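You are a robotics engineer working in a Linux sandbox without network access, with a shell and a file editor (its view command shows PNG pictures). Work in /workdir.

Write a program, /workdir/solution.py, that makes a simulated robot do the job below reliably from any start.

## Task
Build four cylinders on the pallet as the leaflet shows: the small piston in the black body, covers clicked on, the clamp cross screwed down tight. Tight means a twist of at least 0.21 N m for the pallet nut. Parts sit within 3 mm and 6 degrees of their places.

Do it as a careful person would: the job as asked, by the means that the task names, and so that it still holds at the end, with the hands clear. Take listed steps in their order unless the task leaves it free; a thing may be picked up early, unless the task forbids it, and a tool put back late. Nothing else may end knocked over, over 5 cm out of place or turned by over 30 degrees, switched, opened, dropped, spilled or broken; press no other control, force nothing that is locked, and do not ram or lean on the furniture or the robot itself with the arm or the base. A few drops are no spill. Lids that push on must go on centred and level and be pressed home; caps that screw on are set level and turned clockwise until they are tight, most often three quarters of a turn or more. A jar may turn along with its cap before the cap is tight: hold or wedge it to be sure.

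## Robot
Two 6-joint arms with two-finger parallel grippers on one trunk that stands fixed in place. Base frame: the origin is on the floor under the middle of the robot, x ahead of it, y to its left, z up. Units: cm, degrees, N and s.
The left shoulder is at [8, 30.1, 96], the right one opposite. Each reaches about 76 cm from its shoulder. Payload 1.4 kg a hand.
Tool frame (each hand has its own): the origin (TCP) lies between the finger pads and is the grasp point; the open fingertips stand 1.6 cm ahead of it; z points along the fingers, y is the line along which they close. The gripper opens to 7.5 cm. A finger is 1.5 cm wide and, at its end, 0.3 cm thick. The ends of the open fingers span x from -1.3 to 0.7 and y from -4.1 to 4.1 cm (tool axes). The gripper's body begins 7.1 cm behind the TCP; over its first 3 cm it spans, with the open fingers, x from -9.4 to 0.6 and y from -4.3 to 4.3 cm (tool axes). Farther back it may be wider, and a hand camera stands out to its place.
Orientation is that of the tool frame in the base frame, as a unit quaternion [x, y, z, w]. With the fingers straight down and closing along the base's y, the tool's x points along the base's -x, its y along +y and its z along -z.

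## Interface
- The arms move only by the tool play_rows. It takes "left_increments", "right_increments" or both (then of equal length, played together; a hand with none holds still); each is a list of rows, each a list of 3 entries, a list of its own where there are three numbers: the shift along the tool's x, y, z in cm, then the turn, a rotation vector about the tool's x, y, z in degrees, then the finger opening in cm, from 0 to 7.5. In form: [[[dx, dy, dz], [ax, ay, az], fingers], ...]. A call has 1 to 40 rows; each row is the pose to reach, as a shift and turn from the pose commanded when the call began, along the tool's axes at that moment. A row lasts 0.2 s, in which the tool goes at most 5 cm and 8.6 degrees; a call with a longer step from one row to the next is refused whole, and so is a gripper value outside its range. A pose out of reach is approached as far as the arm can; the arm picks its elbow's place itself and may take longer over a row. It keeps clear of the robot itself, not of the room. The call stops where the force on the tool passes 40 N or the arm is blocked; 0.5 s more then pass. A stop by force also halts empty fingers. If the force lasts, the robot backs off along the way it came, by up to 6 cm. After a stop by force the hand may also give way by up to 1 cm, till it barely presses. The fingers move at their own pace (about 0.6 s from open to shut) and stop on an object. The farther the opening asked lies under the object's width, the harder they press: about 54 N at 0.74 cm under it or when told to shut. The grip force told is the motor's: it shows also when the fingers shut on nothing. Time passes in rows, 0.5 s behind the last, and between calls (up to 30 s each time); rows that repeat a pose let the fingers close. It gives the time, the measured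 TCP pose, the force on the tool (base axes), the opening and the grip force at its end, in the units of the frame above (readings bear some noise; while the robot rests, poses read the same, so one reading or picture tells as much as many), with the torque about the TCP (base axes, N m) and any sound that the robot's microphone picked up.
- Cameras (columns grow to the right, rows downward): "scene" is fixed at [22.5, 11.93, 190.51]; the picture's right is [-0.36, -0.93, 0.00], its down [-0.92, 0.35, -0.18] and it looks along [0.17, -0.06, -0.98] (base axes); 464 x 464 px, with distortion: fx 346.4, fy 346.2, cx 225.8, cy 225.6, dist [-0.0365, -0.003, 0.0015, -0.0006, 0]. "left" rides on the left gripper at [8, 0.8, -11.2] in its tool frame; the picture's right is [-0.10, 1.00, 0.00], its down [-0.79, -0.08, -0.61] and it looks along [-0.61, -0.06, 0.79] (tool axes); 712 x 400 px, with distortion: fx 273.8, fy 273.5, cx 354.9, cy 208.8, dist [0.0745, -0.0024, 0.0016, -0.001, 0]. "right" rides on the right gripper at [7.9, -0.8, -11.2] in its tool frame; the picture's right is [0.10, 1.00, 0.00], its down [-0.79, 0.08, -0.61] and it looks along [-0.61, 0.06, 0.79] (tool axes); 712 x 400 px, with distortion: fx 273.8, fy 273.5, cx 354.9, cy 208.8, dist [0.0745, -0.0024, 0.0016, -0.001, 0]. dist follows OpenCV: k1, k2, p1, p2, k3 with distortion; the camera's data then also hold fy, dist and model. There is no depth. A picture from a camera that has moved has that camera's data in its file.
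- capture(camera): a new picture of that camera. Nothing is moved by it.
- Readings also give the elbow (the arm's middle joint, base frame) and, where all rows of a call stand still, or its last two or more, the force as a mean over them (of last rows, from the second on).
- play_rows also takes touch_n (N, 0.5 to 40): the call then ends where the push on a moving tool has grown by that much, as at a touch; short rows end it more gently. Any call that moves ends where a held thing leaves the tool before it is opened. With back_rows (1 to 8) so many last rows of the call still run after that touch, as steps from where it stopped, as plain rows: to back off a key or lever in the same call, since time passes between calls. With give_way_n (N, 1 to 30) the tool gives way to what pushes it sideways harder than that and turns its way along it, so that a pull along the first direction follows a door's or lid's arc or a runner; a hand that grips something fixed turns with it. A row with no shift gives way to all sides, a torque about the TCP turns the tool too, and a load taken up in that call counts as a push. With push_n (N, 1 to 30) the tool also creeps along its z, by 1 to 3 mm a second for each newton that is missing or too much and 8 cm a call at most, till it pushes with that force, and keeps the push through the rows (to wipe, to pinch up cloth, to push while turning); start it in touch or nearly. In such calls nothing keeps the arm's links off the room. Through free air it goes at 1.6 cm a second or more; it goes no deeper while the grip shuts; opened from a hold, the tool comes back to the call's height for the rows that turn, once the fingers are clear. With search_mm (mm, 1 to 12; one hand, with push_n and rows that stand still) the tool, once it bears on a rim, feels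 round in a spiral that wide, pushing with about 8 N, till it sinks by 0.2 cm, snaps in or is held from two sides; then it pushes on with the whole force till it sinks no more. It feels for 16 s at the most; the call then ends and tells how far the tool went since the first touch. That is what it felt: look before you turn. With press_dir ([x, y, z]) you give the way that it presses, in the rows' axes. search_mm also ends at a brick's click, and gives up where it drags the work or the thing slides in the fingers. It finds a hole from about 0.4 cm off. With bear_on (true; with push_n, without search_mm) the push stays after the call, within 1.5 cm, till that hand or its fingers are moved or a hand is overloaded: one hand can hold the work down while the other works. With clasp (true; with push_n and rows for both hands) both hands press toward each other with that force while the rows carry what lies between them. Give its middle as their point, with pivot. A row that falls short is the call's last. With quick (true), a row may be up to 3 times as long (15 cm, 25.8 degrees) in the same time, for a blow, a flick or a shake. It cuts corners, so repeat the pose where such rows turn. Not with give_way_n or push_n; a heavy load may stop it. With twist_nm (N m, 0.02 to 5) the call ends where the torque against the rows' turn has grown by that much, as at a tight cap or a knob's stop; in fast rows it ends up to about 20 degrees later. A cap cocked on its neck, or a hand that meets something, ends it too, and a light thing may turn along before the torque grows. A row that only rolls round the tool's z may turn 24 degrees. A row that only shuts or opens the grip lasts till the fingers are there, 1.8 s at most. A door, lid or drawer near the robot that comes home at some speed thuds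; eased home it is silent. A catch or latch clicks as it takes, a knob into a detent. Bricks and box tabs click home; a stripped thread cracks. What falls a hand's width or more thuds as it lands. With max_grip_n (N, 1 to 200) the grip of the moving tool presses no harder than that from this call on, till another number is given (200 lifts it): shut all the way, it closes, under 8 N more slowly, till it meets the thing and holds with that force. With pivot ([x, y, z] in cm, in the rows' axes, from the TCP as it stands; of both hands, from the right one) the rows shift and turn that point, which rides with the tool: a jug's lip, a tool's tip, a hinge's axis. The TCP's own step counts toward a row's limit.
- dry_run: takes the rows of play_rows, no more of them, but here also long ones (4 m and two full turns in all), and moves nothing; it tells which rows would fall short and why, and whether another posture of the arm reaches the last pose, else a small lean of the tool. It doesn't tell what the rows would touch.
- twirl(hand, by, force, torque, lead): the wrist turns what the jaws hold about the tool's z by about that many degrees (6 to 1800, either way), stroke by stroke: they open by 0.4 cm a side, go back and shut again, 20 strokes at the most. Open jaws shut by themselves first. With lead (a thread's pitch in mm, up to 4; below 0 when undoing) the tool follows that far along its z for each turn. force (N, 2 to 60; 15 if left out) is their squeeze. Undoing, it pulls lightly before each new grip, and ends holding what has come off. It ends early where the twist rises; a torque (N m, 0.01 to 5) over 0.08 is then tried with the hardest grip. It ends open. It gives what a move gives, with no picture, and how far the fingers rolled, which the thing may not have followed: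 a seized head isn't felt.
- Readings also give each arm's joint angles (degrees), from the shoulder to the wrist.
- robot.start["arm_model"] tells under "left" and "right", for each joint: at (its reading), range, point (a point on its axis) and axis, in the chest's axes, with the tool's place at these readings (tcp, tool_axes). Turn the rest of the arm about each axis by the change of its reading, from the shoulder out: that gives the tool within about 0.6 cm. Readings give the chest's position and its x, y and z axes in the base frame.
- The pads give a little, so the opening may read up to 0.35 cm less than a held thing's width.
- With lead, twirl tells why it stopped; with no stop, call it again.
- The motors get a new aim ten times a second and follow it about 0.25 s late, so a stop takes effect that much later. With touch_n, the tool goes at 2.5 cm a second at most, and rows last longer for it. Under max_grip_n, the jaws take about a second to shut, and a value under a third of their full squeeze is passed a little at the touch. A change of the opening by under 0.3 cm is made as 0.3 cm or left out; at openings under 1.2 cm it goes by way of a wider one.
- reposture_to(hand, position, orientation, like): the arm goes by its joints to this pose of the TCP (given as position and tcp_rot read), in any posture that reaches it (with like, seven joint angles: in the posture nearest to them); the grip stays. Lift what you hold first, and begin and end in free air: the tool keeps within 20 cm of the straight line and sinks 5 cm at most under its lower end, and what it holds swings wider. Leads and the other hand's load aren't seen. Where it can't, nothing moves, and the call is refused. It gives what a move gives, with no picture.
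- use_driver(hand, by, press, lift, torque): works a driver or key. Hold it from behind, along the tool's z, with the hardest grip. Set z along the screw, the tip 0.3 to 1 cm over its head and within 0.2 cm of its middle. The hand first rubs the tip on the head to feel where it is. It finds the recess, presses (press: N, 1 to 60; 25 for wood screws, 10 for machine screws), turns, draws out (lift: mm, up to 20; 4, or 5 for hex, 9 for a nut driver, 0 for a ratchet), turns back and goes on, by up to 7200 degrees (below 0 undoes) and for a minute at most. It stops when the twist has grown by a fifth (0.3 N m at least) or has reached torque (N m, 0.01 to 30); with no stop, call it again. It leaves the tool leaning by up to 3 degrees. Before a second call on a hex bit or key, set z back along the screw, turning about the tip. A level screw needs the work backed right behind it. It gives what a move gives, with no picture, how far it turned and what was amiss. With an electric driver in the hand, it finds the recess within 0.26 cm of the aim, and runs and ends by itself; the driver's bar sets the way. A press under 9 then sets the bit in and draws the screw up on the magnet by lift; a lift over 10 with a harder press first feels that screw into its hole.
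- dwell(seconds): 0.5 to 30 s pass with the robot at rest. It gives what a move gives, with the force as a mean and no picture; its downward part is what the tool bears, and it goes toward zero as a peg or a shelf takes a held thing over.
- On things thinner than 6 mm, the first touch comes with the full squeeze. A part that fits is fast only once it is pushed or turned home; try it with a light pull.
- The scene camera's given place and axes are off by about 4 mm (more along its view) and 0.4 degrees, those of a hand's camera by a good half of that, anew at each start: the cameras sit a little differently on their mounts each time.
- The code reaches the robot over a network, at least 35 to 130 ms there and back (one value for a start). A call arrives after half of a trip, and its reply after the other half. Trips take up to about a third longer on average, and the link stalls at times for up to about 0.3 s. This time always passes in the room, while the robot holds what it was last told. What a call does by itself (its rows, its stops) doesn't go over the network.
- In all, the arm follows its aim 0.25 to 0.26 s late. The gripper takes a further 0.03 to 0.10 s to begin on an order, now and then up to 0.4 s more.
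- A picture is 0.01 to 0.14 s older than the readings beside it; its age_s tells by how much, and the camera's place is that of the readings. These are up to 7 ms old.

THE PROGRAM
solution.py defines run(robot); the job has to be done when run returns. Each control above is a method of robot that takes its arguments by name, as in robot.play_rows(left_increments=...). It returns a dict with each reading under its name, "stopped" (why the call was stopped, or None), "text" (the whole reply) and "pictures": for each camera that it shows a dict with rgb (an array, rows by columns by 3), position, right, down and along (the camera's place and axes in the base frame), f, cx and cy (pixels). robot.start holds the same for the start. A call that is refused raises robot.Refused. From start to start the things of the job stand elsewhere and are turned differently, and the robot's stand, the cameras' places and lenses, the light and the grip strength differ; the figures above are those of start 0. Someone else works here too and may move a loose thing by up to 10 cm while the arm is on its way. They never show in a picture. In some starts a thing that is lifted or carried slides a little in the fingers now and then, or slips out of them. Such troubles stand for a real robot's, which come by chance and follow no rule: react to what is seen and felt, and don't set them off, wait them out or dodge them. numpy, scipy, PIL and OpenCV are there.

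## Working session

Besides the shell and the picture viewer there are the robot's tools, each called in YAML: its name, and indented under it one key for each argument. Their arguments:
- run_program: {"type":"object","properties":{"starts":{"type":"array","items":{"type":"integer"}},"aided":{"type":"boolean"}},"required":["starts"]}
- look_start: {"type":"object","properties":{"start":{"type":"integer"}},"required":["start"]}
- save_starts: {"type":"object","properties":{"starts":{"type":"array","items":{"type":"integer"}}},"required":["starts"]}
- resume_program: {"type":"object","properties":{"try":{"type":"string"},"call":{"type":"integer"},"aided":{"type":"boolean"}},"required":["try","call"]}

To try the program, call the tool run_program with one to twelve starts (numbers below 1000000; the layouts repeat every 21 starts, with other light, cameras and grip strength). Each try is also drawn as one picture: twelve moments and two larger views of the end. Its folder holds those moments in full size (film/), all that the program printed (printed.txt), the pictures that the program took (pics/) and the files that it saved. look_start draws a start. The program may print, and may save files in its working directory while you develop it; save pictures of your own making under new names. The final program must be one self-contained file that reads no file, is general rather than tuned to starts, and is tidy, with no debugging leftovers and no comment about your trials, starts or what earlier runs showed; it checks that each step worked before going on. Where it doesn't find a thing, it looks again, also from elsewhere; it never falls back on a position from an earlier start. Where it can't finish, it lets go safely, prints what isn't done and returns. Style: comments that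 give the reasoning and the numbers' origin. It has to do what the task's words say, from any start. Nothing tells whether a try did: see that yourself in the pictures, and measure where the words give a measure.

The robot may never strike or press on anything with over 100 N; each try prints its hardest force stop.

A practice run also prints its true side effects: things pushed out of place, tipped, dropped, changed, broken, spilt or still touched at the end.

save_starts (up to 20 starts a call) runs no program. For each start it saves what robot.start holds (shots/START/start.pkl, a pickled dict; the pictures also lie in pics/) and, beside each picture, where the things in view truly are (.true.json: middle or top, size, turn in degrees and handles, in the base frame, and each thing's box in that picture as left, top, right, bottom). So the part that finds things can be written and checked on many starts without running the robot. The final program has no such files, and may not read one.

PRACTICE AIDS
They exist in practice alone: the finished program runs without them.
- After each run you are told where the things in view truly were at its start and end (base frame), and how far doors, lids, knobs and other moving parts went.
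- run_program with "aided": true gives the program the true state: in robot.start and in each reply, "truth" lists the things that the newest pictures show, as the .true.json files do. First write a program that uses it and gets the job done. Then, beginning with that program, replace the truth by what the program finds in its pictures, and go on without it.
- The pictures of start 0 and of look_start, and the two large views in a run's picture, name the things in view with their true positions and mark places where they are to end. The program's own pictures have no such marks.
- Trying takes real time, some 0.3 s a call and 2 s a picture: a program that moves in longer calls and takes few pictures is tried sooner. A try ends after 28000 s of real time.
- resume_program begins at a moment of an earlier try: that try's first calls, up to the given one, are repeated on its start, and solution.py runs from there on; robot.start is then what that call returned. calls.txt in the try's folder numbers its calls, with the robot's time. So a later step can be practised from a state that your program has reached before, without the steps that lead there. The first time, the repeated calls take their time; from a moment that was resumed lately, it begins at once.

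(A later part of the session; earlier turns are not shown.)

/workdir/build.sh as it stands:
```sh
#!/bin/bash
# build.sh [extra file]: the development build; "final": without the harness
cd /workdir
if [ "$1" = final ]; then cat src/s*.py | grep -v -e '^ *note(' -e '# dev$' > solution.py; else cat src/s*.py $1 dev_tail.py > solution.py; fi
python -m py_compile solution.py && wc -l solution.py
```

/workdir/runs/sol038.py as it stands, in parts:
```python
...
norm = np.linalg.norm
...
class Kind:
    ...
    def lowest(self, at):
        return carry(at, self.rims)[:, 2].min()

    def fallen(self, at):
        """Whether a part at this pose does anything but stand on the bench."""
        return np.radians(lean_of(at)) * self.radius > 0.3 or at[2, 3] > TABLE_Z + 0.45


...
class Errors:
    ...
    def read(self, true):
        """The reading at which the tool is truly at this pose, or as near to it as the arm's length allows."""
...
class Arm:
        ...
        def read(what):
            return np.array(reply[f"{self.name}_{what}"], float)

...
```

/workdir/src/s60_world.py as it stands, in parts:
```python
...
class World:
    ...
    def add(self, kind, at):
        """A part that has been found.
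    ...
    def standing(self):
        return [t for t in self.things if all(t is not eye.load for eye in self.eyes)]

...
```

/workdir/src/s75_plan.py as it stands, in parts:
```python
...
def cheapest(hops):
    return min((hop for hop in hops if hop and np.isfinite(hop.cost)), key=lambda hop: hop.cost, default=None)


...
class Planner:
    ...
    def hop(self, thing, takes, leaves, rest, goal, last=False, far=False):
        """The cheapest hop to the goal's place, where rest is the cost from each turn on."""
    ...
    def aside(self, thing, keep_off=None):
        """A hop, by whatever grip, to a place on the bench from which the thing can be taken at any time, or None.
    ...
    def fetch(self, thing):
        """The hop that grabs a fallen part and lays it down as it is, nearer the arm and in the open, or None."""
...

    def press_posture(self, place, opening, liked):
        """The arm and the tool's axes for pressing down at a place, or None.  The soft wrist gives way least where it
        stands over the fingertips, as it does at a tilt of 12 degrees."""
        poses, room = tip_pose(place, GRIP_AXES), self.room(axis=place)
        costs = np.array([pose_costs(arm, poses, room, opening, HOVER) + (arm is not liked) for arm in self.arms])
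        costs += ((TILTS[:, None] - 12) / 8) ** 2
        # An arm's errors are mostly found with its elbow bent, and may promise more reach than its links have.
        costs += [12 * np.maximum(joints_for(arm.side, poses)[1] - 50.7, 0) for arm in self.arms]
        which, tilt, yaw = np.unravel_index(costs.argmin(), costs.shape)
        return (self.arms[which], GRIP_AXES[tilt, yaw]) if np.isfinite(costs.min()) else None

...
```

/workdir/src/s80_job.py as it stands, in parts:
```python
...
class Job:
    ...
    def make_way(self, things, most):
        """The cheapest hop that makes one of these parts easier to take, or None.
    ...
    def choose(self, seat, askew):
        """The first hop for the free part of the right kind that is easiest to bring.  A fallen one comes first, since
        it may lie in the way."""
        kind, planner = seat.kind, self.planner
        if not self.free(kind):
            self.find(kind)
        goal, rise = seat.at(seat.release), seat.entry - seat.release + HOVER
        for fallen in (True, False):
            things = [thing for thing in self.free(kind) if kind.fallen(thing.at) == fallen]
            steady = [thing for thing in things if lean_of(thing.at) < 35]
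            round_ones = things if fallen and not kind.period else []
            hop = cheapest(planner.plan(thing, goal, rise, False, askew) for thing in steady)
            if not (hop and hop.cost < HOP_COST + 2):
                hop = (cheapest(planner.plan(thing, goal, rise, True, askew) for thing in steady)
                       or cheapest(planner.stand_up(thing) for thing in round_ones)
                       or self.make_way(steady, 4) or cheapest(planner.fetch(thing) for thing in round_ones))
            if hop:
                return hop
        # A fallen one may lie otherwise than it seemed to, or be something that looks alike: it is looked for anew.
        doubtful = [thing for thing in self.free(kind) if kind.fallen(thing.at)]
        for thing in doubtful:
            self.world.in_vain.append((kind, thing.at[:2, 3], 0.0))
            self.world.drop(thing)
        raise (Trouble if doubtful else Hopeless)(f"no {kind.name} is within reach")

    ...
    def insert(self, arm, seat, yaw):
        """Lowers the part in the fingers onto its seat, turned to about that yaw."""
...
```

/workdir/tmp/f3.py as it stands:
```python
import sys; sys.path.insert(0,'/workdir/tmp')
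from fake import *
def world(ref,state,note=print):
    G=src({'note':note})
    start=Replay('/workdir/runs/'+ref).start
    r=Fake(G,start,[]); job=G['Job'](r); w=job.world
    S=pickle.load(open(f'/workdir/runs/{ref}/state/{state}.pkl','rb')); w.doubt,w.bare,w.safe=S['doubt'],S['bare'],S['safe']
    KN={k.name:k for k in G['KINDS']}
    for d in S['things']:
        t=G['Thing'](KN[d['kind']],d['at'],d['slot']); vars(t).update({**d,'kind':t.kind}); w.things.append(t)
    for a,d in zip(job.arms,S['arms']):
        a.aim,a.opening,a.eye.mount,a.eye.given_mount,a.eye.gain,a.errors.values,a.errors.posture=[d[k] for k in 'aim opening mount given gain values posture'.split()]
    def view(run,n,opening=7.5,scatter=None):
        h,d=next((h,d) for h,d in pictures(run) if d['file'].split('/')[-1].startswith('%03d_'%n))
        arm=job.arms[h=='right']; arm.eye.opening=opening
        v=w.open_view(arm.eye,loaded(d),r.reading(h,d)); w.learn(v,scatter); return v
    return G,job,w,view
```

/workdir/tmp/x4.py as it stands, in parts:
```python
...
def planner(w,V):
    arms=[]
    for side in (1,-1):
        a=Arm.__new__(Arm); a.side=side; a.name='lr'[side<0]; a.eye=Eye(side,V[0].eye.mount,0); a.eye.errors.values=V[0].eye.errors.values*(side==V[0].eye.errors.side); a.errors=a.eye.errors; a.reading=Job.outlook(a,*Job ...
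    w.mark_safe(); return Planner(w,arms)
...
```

```bash
cd /workdir && sed -n 272,420p src/s80_job.py
```

```text
            return False
        if arm.go(moved(grip(), UP * 0.5), 1.2):
            raise Trouble(f"the hand met something over the {kind.name}")
        arm.settle(grip(), 0.8 * hop.grip.slack, 0.8 * hop.grip.slack)
        view = self.look(arm)
        if not as_planned(view):
            return False
        wrong = kind is SPRING and lies_otherwise(view)
        if not wrong:
            arm.settle(grip(), hop.grip.slack, hop.grip.slack)
            arm.grip(0)
        # The pads give by up to 0.35 cm.  A grabbed part may lie between them any way round.
        girth = max(arm.width, min(kind.width, kind.height)) if isinstance(hop.grip, Grab) else kind.width
        if wrong or not -0.5 < arm.width - girth < 0.2:
            arm.grip(hop.grip.opening)
            self.world.drop(thing)
            return False
        # The fingers centre the part between them.
        hold = inv(arm.tool()) @ thing.at
        axis_at_pads = carry(hold, UP * (hop.grip.height + 0.7))
        note("taken", kind.name, "width", arm.width, "off", axis_at_pads)
        eye.load, eye.girth = thing, girth
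        eye.first = eye.taken = eye.hold = moved(hold, (0, -axis_at_pads[1], 0))
        return True

    def insert(self, arm, seat, yaw):
        """Lowers the part in the fingers onto its seat, turned to about that yaw."""
        eye, kind = arm.eye, seat.kind
        outward = arm.outward(seat.at(0))

        def aim(height):
            at = seat.at(height)
            askew = wrap(yaw_of(at) - yaw, kind.period) if kind.period else 0
            return upright(*at[:3, 3] + offset, yaw + askew) @ inv(eye.hold)

        # On a rim the soft arm slides outward sooner than inward, so the first aim lies a little short.
        offset = -0.05 * outward
        self.travel(arm, arm.within_reach(aim(seat.entry + HOVER)))
        for along, across in ((-0.05, 0), (-0.05, 0), (-0.25, 0), (0.15, 0), (-0.05, 0.22), (-0.05, -0.22)):
            offset = along * outward + across * np.cross(UP, outward)
            self.line_up(arm, lambda above: aim(seat.entry + above))
            first = max(seat.entry - 0.6, seat.release)
            if self.lower(arm, aim, first, min(seat.slack, 0.3)):
                # From here on the part is guided.  Pulling it up again could lift what it sits in.
                if first > seat.release:
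                    self.lower(arm, aim, seat.release, seat.slack)
                return
            arm.go(arm.within_reach(aim(seat.entry + HOVER + 0.3)), 0.8, learn=0)
        raise Trouble(f"the {kind.name} doesn't go in")

    def line_up(self, arm, aim):
        """Comes down in steps to just over the seat, each step making up for what the last one missed.
        Friction holds the joints back by the same amount only while they keep their direction,
        so after a miss at the end the part is lifted and comes down anew."""
        for last in (False, False, True):
            self.look(arm)
            arm.go(aim(1.35), 0.5)
            arm.go(aim(0.9), 0.5)
            self.look(arm)
            arm.go(aim(0.55), 0.5, 0.7)
            arm.go(aim(0.22), 0.5, 0.6)
            miss = (arm.tool() - aim(0.22))[:3, 3]
            note("m4", miss)
            if norm(miss[:2]) < 0.13 or last:
                return
            arm.go(arm.within_reach(aim(HOVER + 0.3)), 0.8, learn=0)

    def lower(self, arm, aim, goal, slack):
        """Goes down till the part is within slack of the goal's height.  Returns False if it stays held up."""
        def above():
            return (arm.tool() - aim(goal))[2, 3]

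        for attempt in range(3):
            if attempt == 2:
                # It may have slid down in the fingers, and be lower than it is thought to be.
                self.look(arm)
            if attempt and above() > slack:
                note("wiggle", above())
                arm.wiggle(aim(goal + above()))
            stopped = arm.go(aim(goal - 0.05), 0.35, learn=0)
            note("down to", goal, (arm.tool() - aim(goal))[:3, 3])
            if stopped or above() < slack:
                return not stopped
        return False

    def let_go(self, arm):
        thing = arm.eye.load
        self.world.put(thing, arm.tool() @ arm.eye.hold, 0.1)
        arm.eye.load = None
        arm.grip(max(thing.kind.width, arm.width) + LEAVE_GAP)

    def press(self, thing, forces):
        """Presses on the part's top with both fingertips, harder and harder till it snaps.
        Returns False if it can't."""
        opening, top = thing.kind.press
        posture = self.planner.press_posture(thing.at[:3, 3] + UP * top, opening, self.working())
        if not posture:
            return False
        arm, axes = posture
        snaps = arm.snaps

        def aim(above):
            return tip_pose(thing.at[:3, 3] + UP * (top + above), axes)

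        note("PRESS", thing.kind.name, arm.name, "tilt %.0f" % (180 - lean_of(aim(0))))
        self.travel(arm, arm.within_reach(aim(HOVER + 0.6)), opening)
        self.look(arm, {thing: UNSEATED})
        stopped = any(arm.go(aim(above), 0.5) for above in (1.4, 0.8, 0.3)) or arm.wiggle(aim(0))
        rest = arm.aim
        note("over", (arm.tool() - aim(0))[:3, 3])
        for force in forces:
            # Farther off the middle than half their width, the fingertips would slide off.
            if stopped or arm.snaps > snaps or norm((arm.tool() - aim(0))[:2, 3]) > 0.75:
                break
            stopped = arm.play(line(arm.aim, arm.pressing(aim(-0.1), force), 0.9, 2.5))
            note("pressed", force, (arm.tool() - aim(0))[:3, 3])
        if not arm.halted:
            arm.play(line(arm.aim, rest, 1.5))
        arm.rise(3.0)
        return True

    def snaps(self):
        return sum(arm.snaps for arm in self.arms)

    def seen_at(self, thing, seat):
        """The part's pose as the hand over it sees it, or else from two other sides; None if it isn't there.  Of a
        spring only the top shows in the body, and the rod leaves it no other place than its seat."""
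        for yaw in (None, 30, -30):
            scatter = {thing: UNSEATED}
            view = self.look_at(thing.at[:2, 3], yaw, scatter) if yaw else self.look(self.working(), scatter)
            at = view.poses.get(thing) if view.shows(thing) else None
            if thing.kind is SPRING:
                share, count, _ = self.world.confirm(view, SPRING, seat.at(seat.home), [thing])
                note("spring", share, count)
                shown = share >= least_share(SPRING) and count >= 3 and view.shows(seat.parent)
                at = seat.at(seat.home) if shown else None
            # A piston that leans toward the camera or away from it looks too low or too high.
            home = at is not None and seat.fits(at) and at[2, 3] >= seat.at(seat.home)[2, 3] - 0.25
            if thing.kind in PISTONS and not (home and convincing(thing.kind, view.shares[thing], view.counts[thing])):
                return self.stance(thing, seat)
            if at is not None:
                return at
        return None

    def stance(self, piston, seat):
        """A piston's pose from three close views of its rod, or None.  Unless it leans, it has slid home by itself."""
        top = seat.at(seat.home + 0.7 * piston.kind.height)[:3, 3]
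        searches = [self.world.loose_search(self.peer(top, yaw), piston.kind, [piston]) for yaw in (40, 0, -40)]
        best = max((landed(searches, piston.kind, at) for at in seat.landings()), key=LooseFit.merit)
```

```bash
cd /workdir && sed -n 976,984p solution.py; ls runs/039_start2174/state | tail -5; grep -n -e FALLEN -e FAIL -e TROUBLE runs/039_start2174/log.txt | tail -20
```

```text
def pierces(kind, at, columns):
    """Whether a part at this pose would have its axis inside one of the columns (x, y, top, radius), which makes it a
    likeness of what has been built.  A rod or the post may well be in its hole."""
    axis = carry(at, np.outer((0.25, 0.5, 0.75), UP * kind.height))[:, None]
    inside = (norm(axis[..., :2] - columns[:, :2], axis=-1) < columns[:, 3] - 0.2) & (axis[..., 2] < columns[:, 2] - 0.3)
    return (inside & (columns[:, 3] > 0.7)).any()


def loose_poses(searches, kind, grid, columns):
3.pkl
319:[239 828] FAILURE no large piston is within reach
325:[243 840] FALLEN? large piston [ 74.89 -14.44  74.97] lean 64
334:[250 858] FALLEN? large piston [54.13  0.44 79.4 ] lean 19
347:[261 907] FALLEN? large piston [47.47 -3.74 75.15] lean 26
355:[267 921] FALLEN? large piston [ 75.14 -10.13  75.59] lean 76
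364:[274 948] FALLEN? large piston [52.44 -6.17 77.97] lean 110
374:[282 979] FALLEN? large piston [ 75.12 -11.04  75.46] lean 94
382:[288 988] FALLEN? large piston [ 74.98 -14.32  75.57] lean 83
390:[294 1001] FALLEN? large piston [ 82.78 -10.22  74.13] lean 35
403:[305 1030] FALLEN? large piston [65.44  2.26 74.67] lean 80
411:[311 1042] FALLEN large piston [64.45  2.47 75.42] lean 99
412:[311 1042] FAILURE no large piston is within reach
418:[315 1051] FALLEN? large piston [75.22 -9.52 74.91] lean 68
427:[322 1068] FALLEN? large piston [73.86 -9.31 76.02] lean 111
435:[328 1084] FALLEN? large piston [54.3  -3.7  75.04] lean 23
448:[339 1126] FALLEN? large piston [52.28 -5.25 77.16] lean 116
456:[345 1140] FALLEN? large piston [49.07 -3.72 76.03] lean 57
465:[351 1166] FALLEN? large piston [65.61  2.11 74.57] lean 86
473:[357 1191] FALLEN large piston [64.44  2.47 75.43] lean 98
474:[357 1191] FAILURE no large piston is within reach
```

```bash
cd /workdir && python - <<'E'
import re
p='src/s55_find.py'
s=open(p).read()
old='''    inside = (norm(axis[..., :2] - columns[:, :2], axis=-1) < columns[:, 3] - 0.2) & (axis[..., 2] < columns[:, 2] - 0.3)
    return (inside & (columns[:, 3] > 0.7)).any()
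'''
new='''    inside = norm(axis[..., :2] - columns[:, :2], axis=-1) < columns[:, 3] - 0.2
    return (inside & (axis[..., 2] < columns[:, 2] - 0.3) & (columns[:, 3] > 0.7)).any()
'''
print(old in s)
open(p,'w').write(s.replace(old,new))
E
cat > tmp/q6.py <<'E'
import sys,time; sys.path.insert(0,'/workdir/tmp')
from f3 import *
G,job,w,view=world('038_start2174','302',lambda *a:None)
K=G['LARGE_PISTON']
w.things=[t for t in w.things if t.placed or t.kind is not K]
for t in w.things:
    if not t.placed: print(t.kind.name,t.at[:3,3].round(1))
t=w.add(K,np.eye(4))
def lie(x,y,yaw):
    at=G['pose']((x,y,74),G['turn']([0,0,yaw])@G['turn']([0,100,0]))
    at[2,3]+=74-K.lowest(at); return at
allthings=list(w.things)
for name,keep in (('all',lambda o:True),('no near',lambda o:o is t or o.placed or np.linalg.norm(o.at[:2,3]-[64.5,2.4])>8),('no loose',lambda o:o is t or o.placed)):
    w.things=[o for o in allthings if keep(o)]
    out=''
    for yaw in range(0,360,40):
        t.at=lie(64.5,2.4,yaw); hop=job.planner.fetch(t); out+=hop.arm.name[0] if hop else '.'
    print(name,out,flush=True)
E
timeout 500 python tmp/q6.py; grep -n "piston" runs/039_start2174/printed.txt | head; ls runs/039_start2174/film
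```

```text
True
cover [33.7 -7.9 74. ]
spring [ 32.2 -17.8  74. ]
cover [ 39.5 -23.8  74. ]
cover [ 36.1 -36.1  74. ]
clamp cross [ 56.2 -22.4  74. ]
cover [34.5 28.  74. ]
nut [ 53.9 -38.6  74. ]
spring [ 35.8 -47.6  74. ]
spring [ 54.8 -43.7  74. ]
spring [64.6  0.3 74. ]
all .llllllll
no near lllllllll
no loose lllllllll
9:<run_path>.Trouble: no large piston is within reach
00_0s.png
01_45s.png
02_79s.png
03_134s.png
04_191s.png
05_269s.png
06_341s.png
07_490s.png
08_701s.png
09_945s.png
10_1051s.png
11_1191s.png
```

```bash
cd /workdir && grep -c "def fetch" runs/039_start2174/solution.py; diff <(sed -n '/def fetch/,/return cheapest/p' runs/039_start2174/solution.py) <(sed -n '/def fetch/,/return cheapest/p' src/s75_plan.py); sed -n 395,414p runs/039_start2174/log.txt; ls runs/039_start2174/look | tail -5; tail -5 runs/039_start2174/printed.txt
```

```text
1
[299 1013]     r 3 rows [ 75.51 -13.05  83.69] lag [-0.06  0.21  0.02] F [-1.2 -0.3  0.4] T [-0.02  0.    0.02] w 7.49  
[300 1013]     look shift [0. 0. 0.] [-0. -0.  0.] 
[301 1020]     r 15 rows [54.71 -8.45 89.23] lag [-0.14  0.1  -0.25] F [-1.5 -1.   0. ] T [-0.02 -0.02 -0.01] w 7.49  
[302 1020]     look shift [-0.14 -0.17 -0.12] [-0.1  -0.01 -0.12] basepl:0.95/154 redbod:0.76/48 redbod:0.85/39 cover:1.00/26 blackb:0.63/51 largep:0.89/18 smallp:0.44/27 largep:0.95/12 silver:0.95/27 spring:0.94/13 pallet:0.91/329
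[303 1027]     r 14 rows [ 33.24 -42.56  96.85] lag [-0.04 -0.13  0.17] F [ 1.   0.2 -0.1] T [-0.01  0.01  0.01] w 7.49  
[304 1030]     l 12 rows [49.65  7.49 89.36] lag [ 0.03  0.08 -0.37] F [-0.1 -0.4  1. ] T [0. 0. 0.] w 7.46  
[305 1030]     look shift [-0.04 -0.02 -0.  ] [-0.    0.04 -0.09] basepl:0.96/130 redbod:0.89/32 redbod:0.85/48 clampc:0.92/72 blackb:0.81/33 largep:0.88/24 smallp:0.73/22 largep:0.93/18 silver:0.72/38 pallet:0.89/297
[305 1030]     loose 2 0.6782608695652171 23.000000000000007 -1.5
[305 1030] FALLEN? large piston [65.44  2.26 74.67] lean 80
[306 1038]     l 13 rows [62.64  4.5  83.77] lag [-0.12  0.11 -0.69] F [ 0.2 -0.2  0.3] T [-0.02 -0.04  0.01] w 7.46  
[307 1038]     look shift [-0.02 -0.08  0.05] [-0.04  0.01 -0.04] basepl:1.00/14 redbod:0.94/40 clampc:0.97/39 blackb:0.80/27 largep:0.78/33 smallp:0.67/9 spring:0.60/21 pallet:0.69/10
[308 1040]     l 3 rows [62.78  5.02 83.27] lag [-0.08  0.04 -0.19] F [ 0.6 -0.8  0.2] T [ 0.01 -0.02  0.03] w 7.46  
[309 1040]     look shift [ 0.   -0.02 -0.02] [-0.01 -0.01  0.  ] basepl:1.00/24 redbod:0.81/54 clampc:0.99/46 blackb:0.63/25 largep:0.85/34 smallp:0.43/14 spring:0.67/22 pallet:0.90/30
[310 1042]     l 3 rows [62.95  5.45 83.37] lag [-0.03  0.04 -0.29] F [ 0.7  0.4 -0.7] T [ 0.   -0.01  0.02] w 7.46  
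[311 1042]     look shift [ 0.03  0.   -0.01] [ 0.03 -0.04  0.02] basepl:0.98/45 redbod:0.81/51 clampc:0.99/55 blackb:0.50/26 largep:0.76/34 smallp:0.73/22 spring:0.60/21 pallet:0.85/46
[311 1042]     loose 2 0.9245063879210222 172.2 -8.0
[311 1042] FALLEN large piston [64.45  2.47 75.42] lean 99
[311 1042] FAILURE no large piston is within reach
[312 1048]     l 1 rows [62.98  5.46 83.34] lag [-0.03  0.03 -0.27] F [-0.1 -0.4  0.8] T [0.02 0.05 0.01] w 7.46  
[313 1049]     l 4 rows [62.95  5.48 85.77] lag [0.   0.02 0.28] F [-0.5 -0.8 -1. ] T [-0.04 -0.05  0.01] w 7.46  
0349.jpg
0351.jpg
0353.jpg
0355.jpg
0357.jpg
  File "solution.py", line 2402, in choose
    raise (Trouble if doubtful else Hopeless)(f"no {kind.name} is within reach")
<run_path>.Trouble: no large piston is within reach

real 1076 cpu 509
```

View /workdir/runs/039_start2174/film/11_1191s.png

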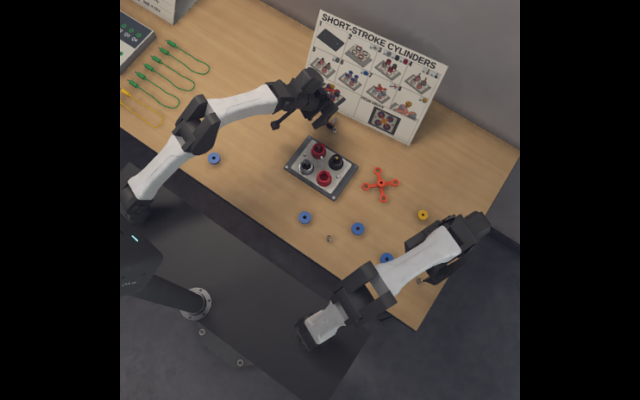

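View /workdir/runs/039_start2174/look/0311.jpg

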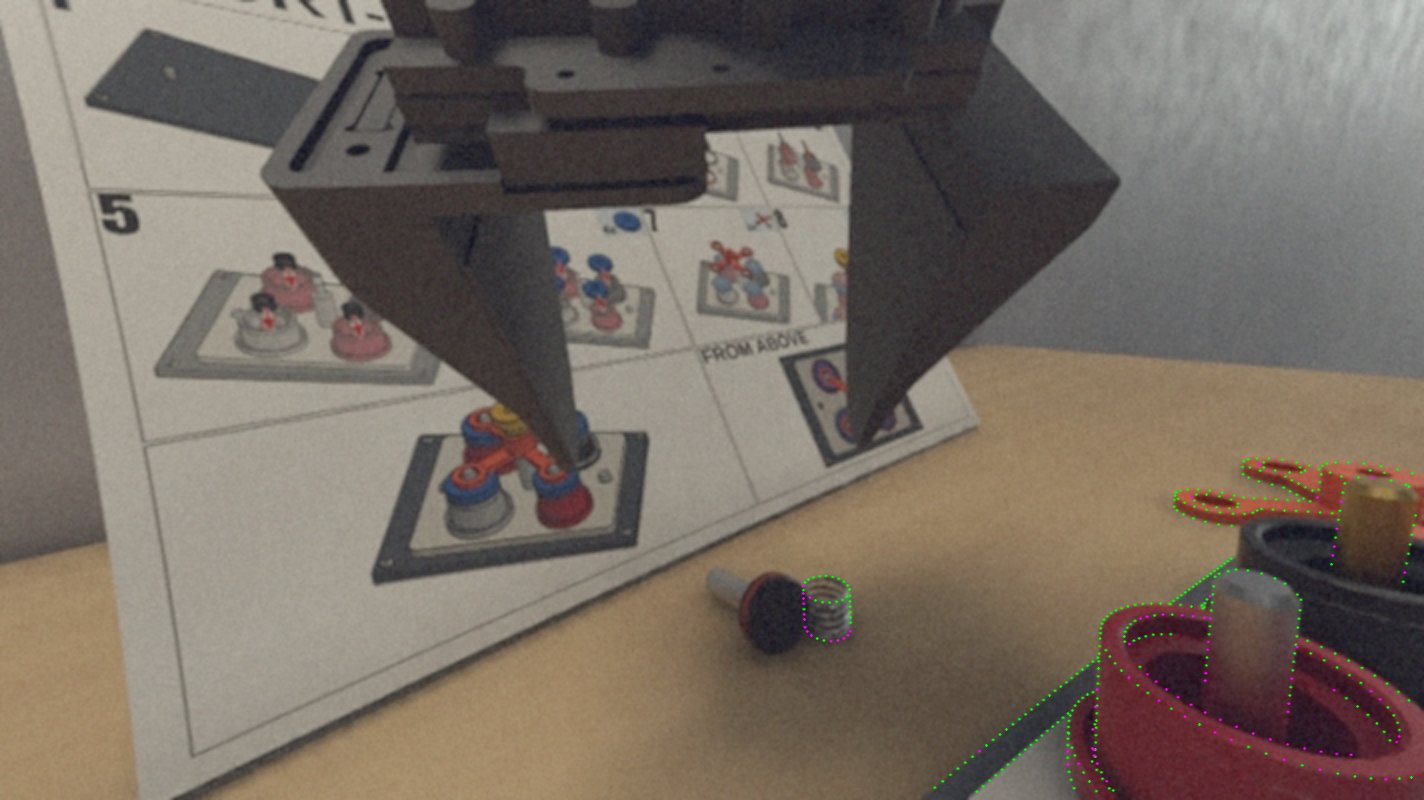

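```bash
cd /workdir && cat > tmp/q6.py <<'E'
import sys,time; sys.path.insert(0,'/workdir/tmp')
from f3 import *
G,job,w,view=world('038_start2174','302',lambda *a:None)
K=G['LARGE_PISTON']
w.things=[t for t in w.things if t.placed or t.kind is not K]
t=w.add(K,np.eye(4))
def lie(x,y,yaw):
    at=G['pose']((x,y,74),G['turn']([0,0,yaw])@G['turn']([0,100,0]))
    at[2,3]+=74-K.lowest(at); return at
allthings=list(w.things)
for name,keep in (('all',lambda o:True),('no near',lambda o:o is t or o.placed or np.linalg.norm(o.at[:2,3]-[64.5,2.4])>8)):
    w.things=[o for o in allthings if keep(o)]
    out=''
    for yaw in range(-60,61,10):
        t.at=lie(64.45,2.47,yaw); hop=job.planner.fetch(t); out+=hop.arm.name[0] if hop else '.'
    print(name,out,flush=True)
E
timeout 500 python tmp/q6.py
```

```text
all lllll....llll
no near lllllllllllll
```

```bash
cd /workdir && python - <<'E'
p='src/s75_plan.py'
s=open(p).read()
old='''    def press_posture(self, place, opening, liked):'''
new='''    def unblock(self, thing):
        """A hop that takes away a loose part standing so close to a fallen one that no finger fits between, or None."""
        near = [t for t in self.world.standing() if 0 < norm((t.at - thing.at)[:2, 3]) < t.kind.radius + 4.5]
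        return cheapest(self.aside(t, thing) for t in near if not (t.placed or t.kind.fallen(t.at)))

    def press_posture(self, place, opening, liked):'''
assert old in s
open(p,'w').write(s.replace(old,new))
p='src/s80_job.py'
s=open(p).read()
old='''                       or self.make_way(steady, 4) or cheapest(planner.fetch(thing) for thing in round_ones))
'''
new='''                       or self.make_way(steady, 4) or cheapest(planner.fetch(thing) for thing in round_ones)
                       or cheapest(planner.unblock(thing) for thing in round_ones))
'''
assert old in s
open(p,'w').write(s.replace(old,new))
E
cat > tmp/q7.py <<'E'
import sys,time; sys.path.insert(0,'/workdir/tmp')
from f3 import *
G,job,w,view=world('038_start2174','302',lambda *a:None)
K=G['LARGE_PISTON']
w.things=[t for t in w.things if t.placed or t.kind is not K]
t=w.add(K,np.eye(4))
def lie(x,y,yaw):
    at=G['pose']((x,y,74),G['turn']([0,0,yaw])@G['turn']([0,100,0]))
    at[2,3]+=74-K.lowest(at); return at
for yaw in (-10,5,20):
    t.at=lie(64.45,2.47,yaw); hop=job.planner.unblock(t); print(yaw,hop and (hop.thing.kind.name,hop.arm.name,hop.cost,round(180-G["lean_of"](hop.axes)),G['yaw_of'](hop.axes),hop.goal[:3,3]))
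E
timeout 500 python tmp/q7.py; cat tmp/ex_two.py; grep -n "def standing" -A4 src/s60_world.py; head -3 runs/039_start2174/calls.txt
```

```text
-10 ('spring', 'right', np.float64(11.100588439141438), 50, np.float64(-110.00000000000001), array([41., 10., 74.]))
5 ('spring', 'right', np.float64(11.100588439141438), 50, np.float64(-110.00000000000001), array([41., 10., 74.]))
20 ('spring', 'right', np.float64(11.100588439141438), 50, np.float64(-110.00000000000001), array([41., 10., 74.]))
class _P:
    def __fspath__(s): return '/workdir/runs/038_start2173/state/569.pkl' if _R[0].start['t'] > 600 else '/workdir/runs/038_start2174/state/302.pkl'
RESUME = _P()
def after(job):
    w = job.world
    if w.placed(CROSS):
        for a in job.arms:
            a.aim = a.reading
        left = job.arms[0]; job.parked = {job.arms[1]}; job.resumed = 0
        left.grip(5.4); left.rise(3.0)
        seat = Seat(NUT, w.all_of(PALLET)[0], (0, 0), 7.12, POST_TOP, 7.8, 0.2)
        nut = w.all_of(NUT)[0]; w.put(nut, seat.at(9.8), 0.1); nut.placed = True
        try:
            job.screw_down(nut, seat)
        except Trouble as t:
            note('FAILURE', t); job.draw_back(); job.bring(seat)
        print('done', job.twist)
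    else:
        body = min((t for t in w.things if t.kind in BODIES.values() and t.placed), key=lambda t: norm(t.at[:2, 3] - (47.35, -6.47)))
        job.resumed = 0
        job.bring(Seat(LARGE_PISTON, body, (0, 0), BORE_FLOOR, 2.8, slack=0.8)); print('done')
    job.retire()
142:    def standing(self):
143-        return [t for t in self.things if all(t is not eye.load for eye in self.eyes)]
144-
145-    def all_of(self, kind):
146-        return [t for t in self.things if t.kind is kind]
1 1.4 s play_rows
2 2.8 s play_rows
3 5.5 s play_rows
```

```bash
cd /workdir && ./build.sh tmp/ex_two.py && head -5 runs/039_start2174/log.txt; head -3 runs/039_start2174/printed.txt; sed -n 300,304p runs/039_start2174/calls.txt; sed -n 300,304p runs/038_start2174/calls.txt
```

```text
2996 solution.py
[4 356]     r 17 rows [ 33.3  -42.83  96.87] lag [-0.11  0.15  0.14] F [1.7 0.1 0.1] T [-0.01  0.04 -0.01] w 2.05  
[5 358]     l 5 rows [25.31 47.59 89.09] lag [-0.14 -0.02 -0.09] F [1.4 1.9 0.3] T [-0.02  0.03  0.03] w 7.46  
[7 358]     drift 0.6283334493637085
[7 358]     look shift [-0.01 -0.03  0.01] [-0.04 -0.   -0.01] cover:0.91/42
[7 358] looked for ['cover', 'large piston'] new []
"solution.py", line 2902, in after
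    job.bring(Seat(LARGE_PISTON, body, (0, 0), BORE_FLOOR, 2.8, slack=0.8)); print('done')
  File "solution.py", line 2972, in _b
300 349.7 s play_rows
301 351.0 s play_rows
302 351.1 s capture
303 352.1 s dwell
304 352.2 s capture
300 349.7 s play_rows
301 351.0 s play_rows
302 351.1 s capture
303 355.6 s play_rows
304 358.4 s play_rows
```

resume_program:
  try: "038_start2174"
  call: 302
  aided: false

```text
start 2174: the program ran to its end; ended at 587 s after 165 calls; force stops 1, the hardest at 40 N; side effects: none; picture: runs/041_start2174/film.png
truly, at the start (base frame, cm): cylinder pallet middle [56.7, 20.2, 78.0], turned -85.0 degrees; cylinder body middle [58.8, 34.7, 75.6], turned 11.0 degrees; large piston middle [57.3, 8.7, 76.3], turned -3.0 degrees; return spring middle [37.9, -47.9, 74.8], turned 140.0 degrees; cylinder body middle [37.1, 0.2, 75.6], turned 163.0 degrees; small piston middle [44.9, -34.9, 76.3], turned 90.0 degrees; return spring middle [65.1, 1.4, 74.8], turned -42.0 degrees; cylinder body middle [32.6, 13.4, 75.6], turned -37.0 degrees; large piston middle [39.7, -43.2, 76.3], turned 124.0 degrees; return spring middle [33.4, -18.4, 74.8], turned 95.0 degrees; cylinder body middle [43.0, 31.5, 75.6], turned 122.0 degrees; large piston middle [42.4, 12.3, 76.3], turned 34.0 degrees; return spring middle [56.8, -43.3, 74.8], turned -118.0 degrees; clamp cross middle [57.6, -22.0, 75.1], turned 88.0 degrees; cylinder cover middle [34.5, -8.4, 74.7], turned 129.0 degrees; cylinder cover middle [34.1, 27.5, 74.7], turned 170.0 degrees
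truly, at the end (base frame, cm): cylinder pallet middle [51.5, -3.0, 79.0], turned -90.0 degrees; cylinder body middle [54.9, 0.4, 77.4], turned -79.0 degrees; large piston middle [48.1, -6.5, 78.5], turned 1.0 degrees; return spring middle [37.9, -47.9, 74.8], turned 140.0 degrees; cylinder body middle [54.9, -6.5, 77.4], turned 97.0 degrees; small piston middle [54.9, -6.5, 78.5], turned 120.0 degrees; return spring middle [64.0, 2.5, 74.8], turned 24.0 degrees; cylinder body middle [48.1, 0.3, 77.4], turned -42.0 degrees; large piston middle [48.1, 0.3, 78.5], turned 179.0 degrees; return spring middle [33.4, -18.4, 74.8], turned 95.0 degrees; cylinder body middle [48.1, -6.5, 77.4], turned 118.0 degrees; large piston middle [54.9, 0.4, 78.5], turned 30.0 degrees; return spring middle [56.8, -43.3, 74.8], turned -118.0 degrees; clamp cross middle [57.6, -22.0, 75.1], turned 88.0 degrees; cylinder cover middle [34.5, -8.4, 74.7], turned 129.0 degrees; cylinder cover middle [34.1, 27.5, 74.7], turned 170.0 degrees
done
real 231 cpu 72
```

```bash
cd /workdir; grep -n -e FALLEN -e FAIL -e TROUBLE -e HOP -e taken -e DROP -e stands runs/041_start2174/log.txt | cut -c1-220; grep -n -i -e "force" -e stop runs/041_start2174/log.txt | cut -c1-250 | head
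```

```text
7:[7 358] FALLEN? large piston [24.96 44.12 75.57] lean 78
55:[43 400] FALLEN? large piston [63.81  2.96 76.35] lean 111
69:[52 412] FALLEN large piston [64.57  2.4  75.32] lean 100
70:[52 412] HOP spring [64.64  0.31] right cost 10.1 tilt 50 yaw 70 Grip lean 0 to 0 [40.  4. 74.] False
77:[56 428] HOP spring [64.64  0.32] right cost 10.5 tilt 50 yaw 70 Grip lean 0 to 0 [40.  4. 74.] False
83:[59 432] HOP spring [65.13  0.18] right cost 14.5 tilt 56 yaw 75 Grip lean 0 to 0 [46. 16. 74.] False
89:[62 436] HOP spring [65.13  0.18] right cost 16.2 tilt 56 yaw 75 Grip lean 0 to 0 [46. 16. 74.] False
104:[74 448] FAILURE the right hand met something
107:[76 450] HOP large piston [64.74  2.33] left cost 7.4 tilt 50 yaw -25 Grab lean 100 to 100 [50.84 29.3  75.35] False
126:[88 471] FALLEN? large piston [68.47 10.23 76.01] lean 107
137:[94 485] FALLEN large piston [69.28 10.13 75.41] lean 102
138:[94 485] HOP large piston [69.28 10.13] left cost 2.5 tilt 45 yaw -20 Grab lean 102 to 102 [53.16 32.24 75.41] False
149:[100 498] taken large piston width 4.6 off [0.38 0.06 0.83]
170:[112 513] FALLEN? large piston [53.04 32.29 75.39] lean 101
181:[118 524] FALLEN large piston [53.16 32.29 75.33] lean 102
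182:[118 524] HOP large piston [53.16 32.29] left cost 10.8 tilt 35 yaw -95 Pinch lean 102 to 7 [44.02 20.99 74.11] False
199:[130 541] taken large piston width 0.86 off [-0.25  0.12  1.13]
214:[140 554] HOP large piston [44.03 20.94] left cost 0.1 tilt 25 yaw 15 Grip lean 0 to 0 [47.34 -6.37 76.2 ] True
225:[148 563] taken large piston width 0.86 off [ 0.24 -0.01  0.86]
250:[162 580] stands large piston [-0.07 -0.07  0.09] lean 0.1
103:[74 448]     r 2 rows [63.   -1.42 74.68] lag [0. 0. 0.] F [ 6.8  1.8 -2.8] T [ 0.    0.06 -0.04] w 3.46  ['stops so far: 1, the hardest at 40 N', 'stopped in row 1 (right hand): the force on the tool passed its limit at 40 N (the readings are fr
105:[75 448]     r 1 rows [63.43 -1.26 75.84] lag [-0.43 -0.16 -1.22] F [ 4.   1.3 -0.3] T [ 0.02  0.01 -0.02] w 4.06  ['stops so far: 1, the hardest at 40 N']
106:[76 450]     r 5 rows [63.6  -1.16 80.05] lag [-0.25 -0.15 -1.26] F [ 4.8  1.1 -0.7] T [-0.02  0.06  0.02] w 4.06  ['stops so far: 1, the hardest at 40 N']
108:[77 457]     r 22 rows [ 33.16 -42.73  96.65] lag [0.04 0.07 0.37] F [ 0.7 -0.1  0. ] T [ 0.01  0.   -0.02] w 4.06  ['stops so far: 1, the hardest at 40 N']
109:[78 462]     l 21 rows [66.61  1.83 80.99] lag [-0.06  0.42 -0.8 ] F [-0.3  0.6  0.8] T [-0.01  0.02  0.03] w 7.07  ['stops so far: 1, the hardest at 40 N']
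114:[81 463]     l 5 rows [66.45  2.17 76.21] lag [-0.09  0.59 -0.88] F [ 1.  -1.   0.7] T [-0.04  0.06  0.  ] w 7.07  ['stops so far: 1, the hardest at 40 N']
115:[82 464]     l 2 rows [66.44  2.33 75.56] lag [-0.09  0.62 -0.82] F [ 2.1 -0.4  0.4] T [0.04 0.03 0.01] w 7.07  ['stops so far: 1, the hardest at 40 N']
120:[85 466]     l 1 rows [66.66  2.24 75.58] lag [-0.31  0.59 -0.87] F [ 1.  -1.3  0.8] T [ 0.01 -0.04  0.  ] w 0.0  ['stops so far: 1, the hardest at 40 N']
121:[86 468]     l 1 rows [66.55  2.29 75.53] lag [-0.19  0.54 -0.82] F [-2.4  0.4  0.7] T [ 0.   -0.03  0.03] w 6.99  ['stops so far: 1, the hardest at 40 N']
122:[87 471]     l 14 rows [54.03  7.3  89.28] lag [-0.06  0.08 -0.28] F [-5.5  2.  -0.5] T [ 0.03 -0.04  0.01] w 7.49  ['stops so far: 1, the hardest at 40 N']
```

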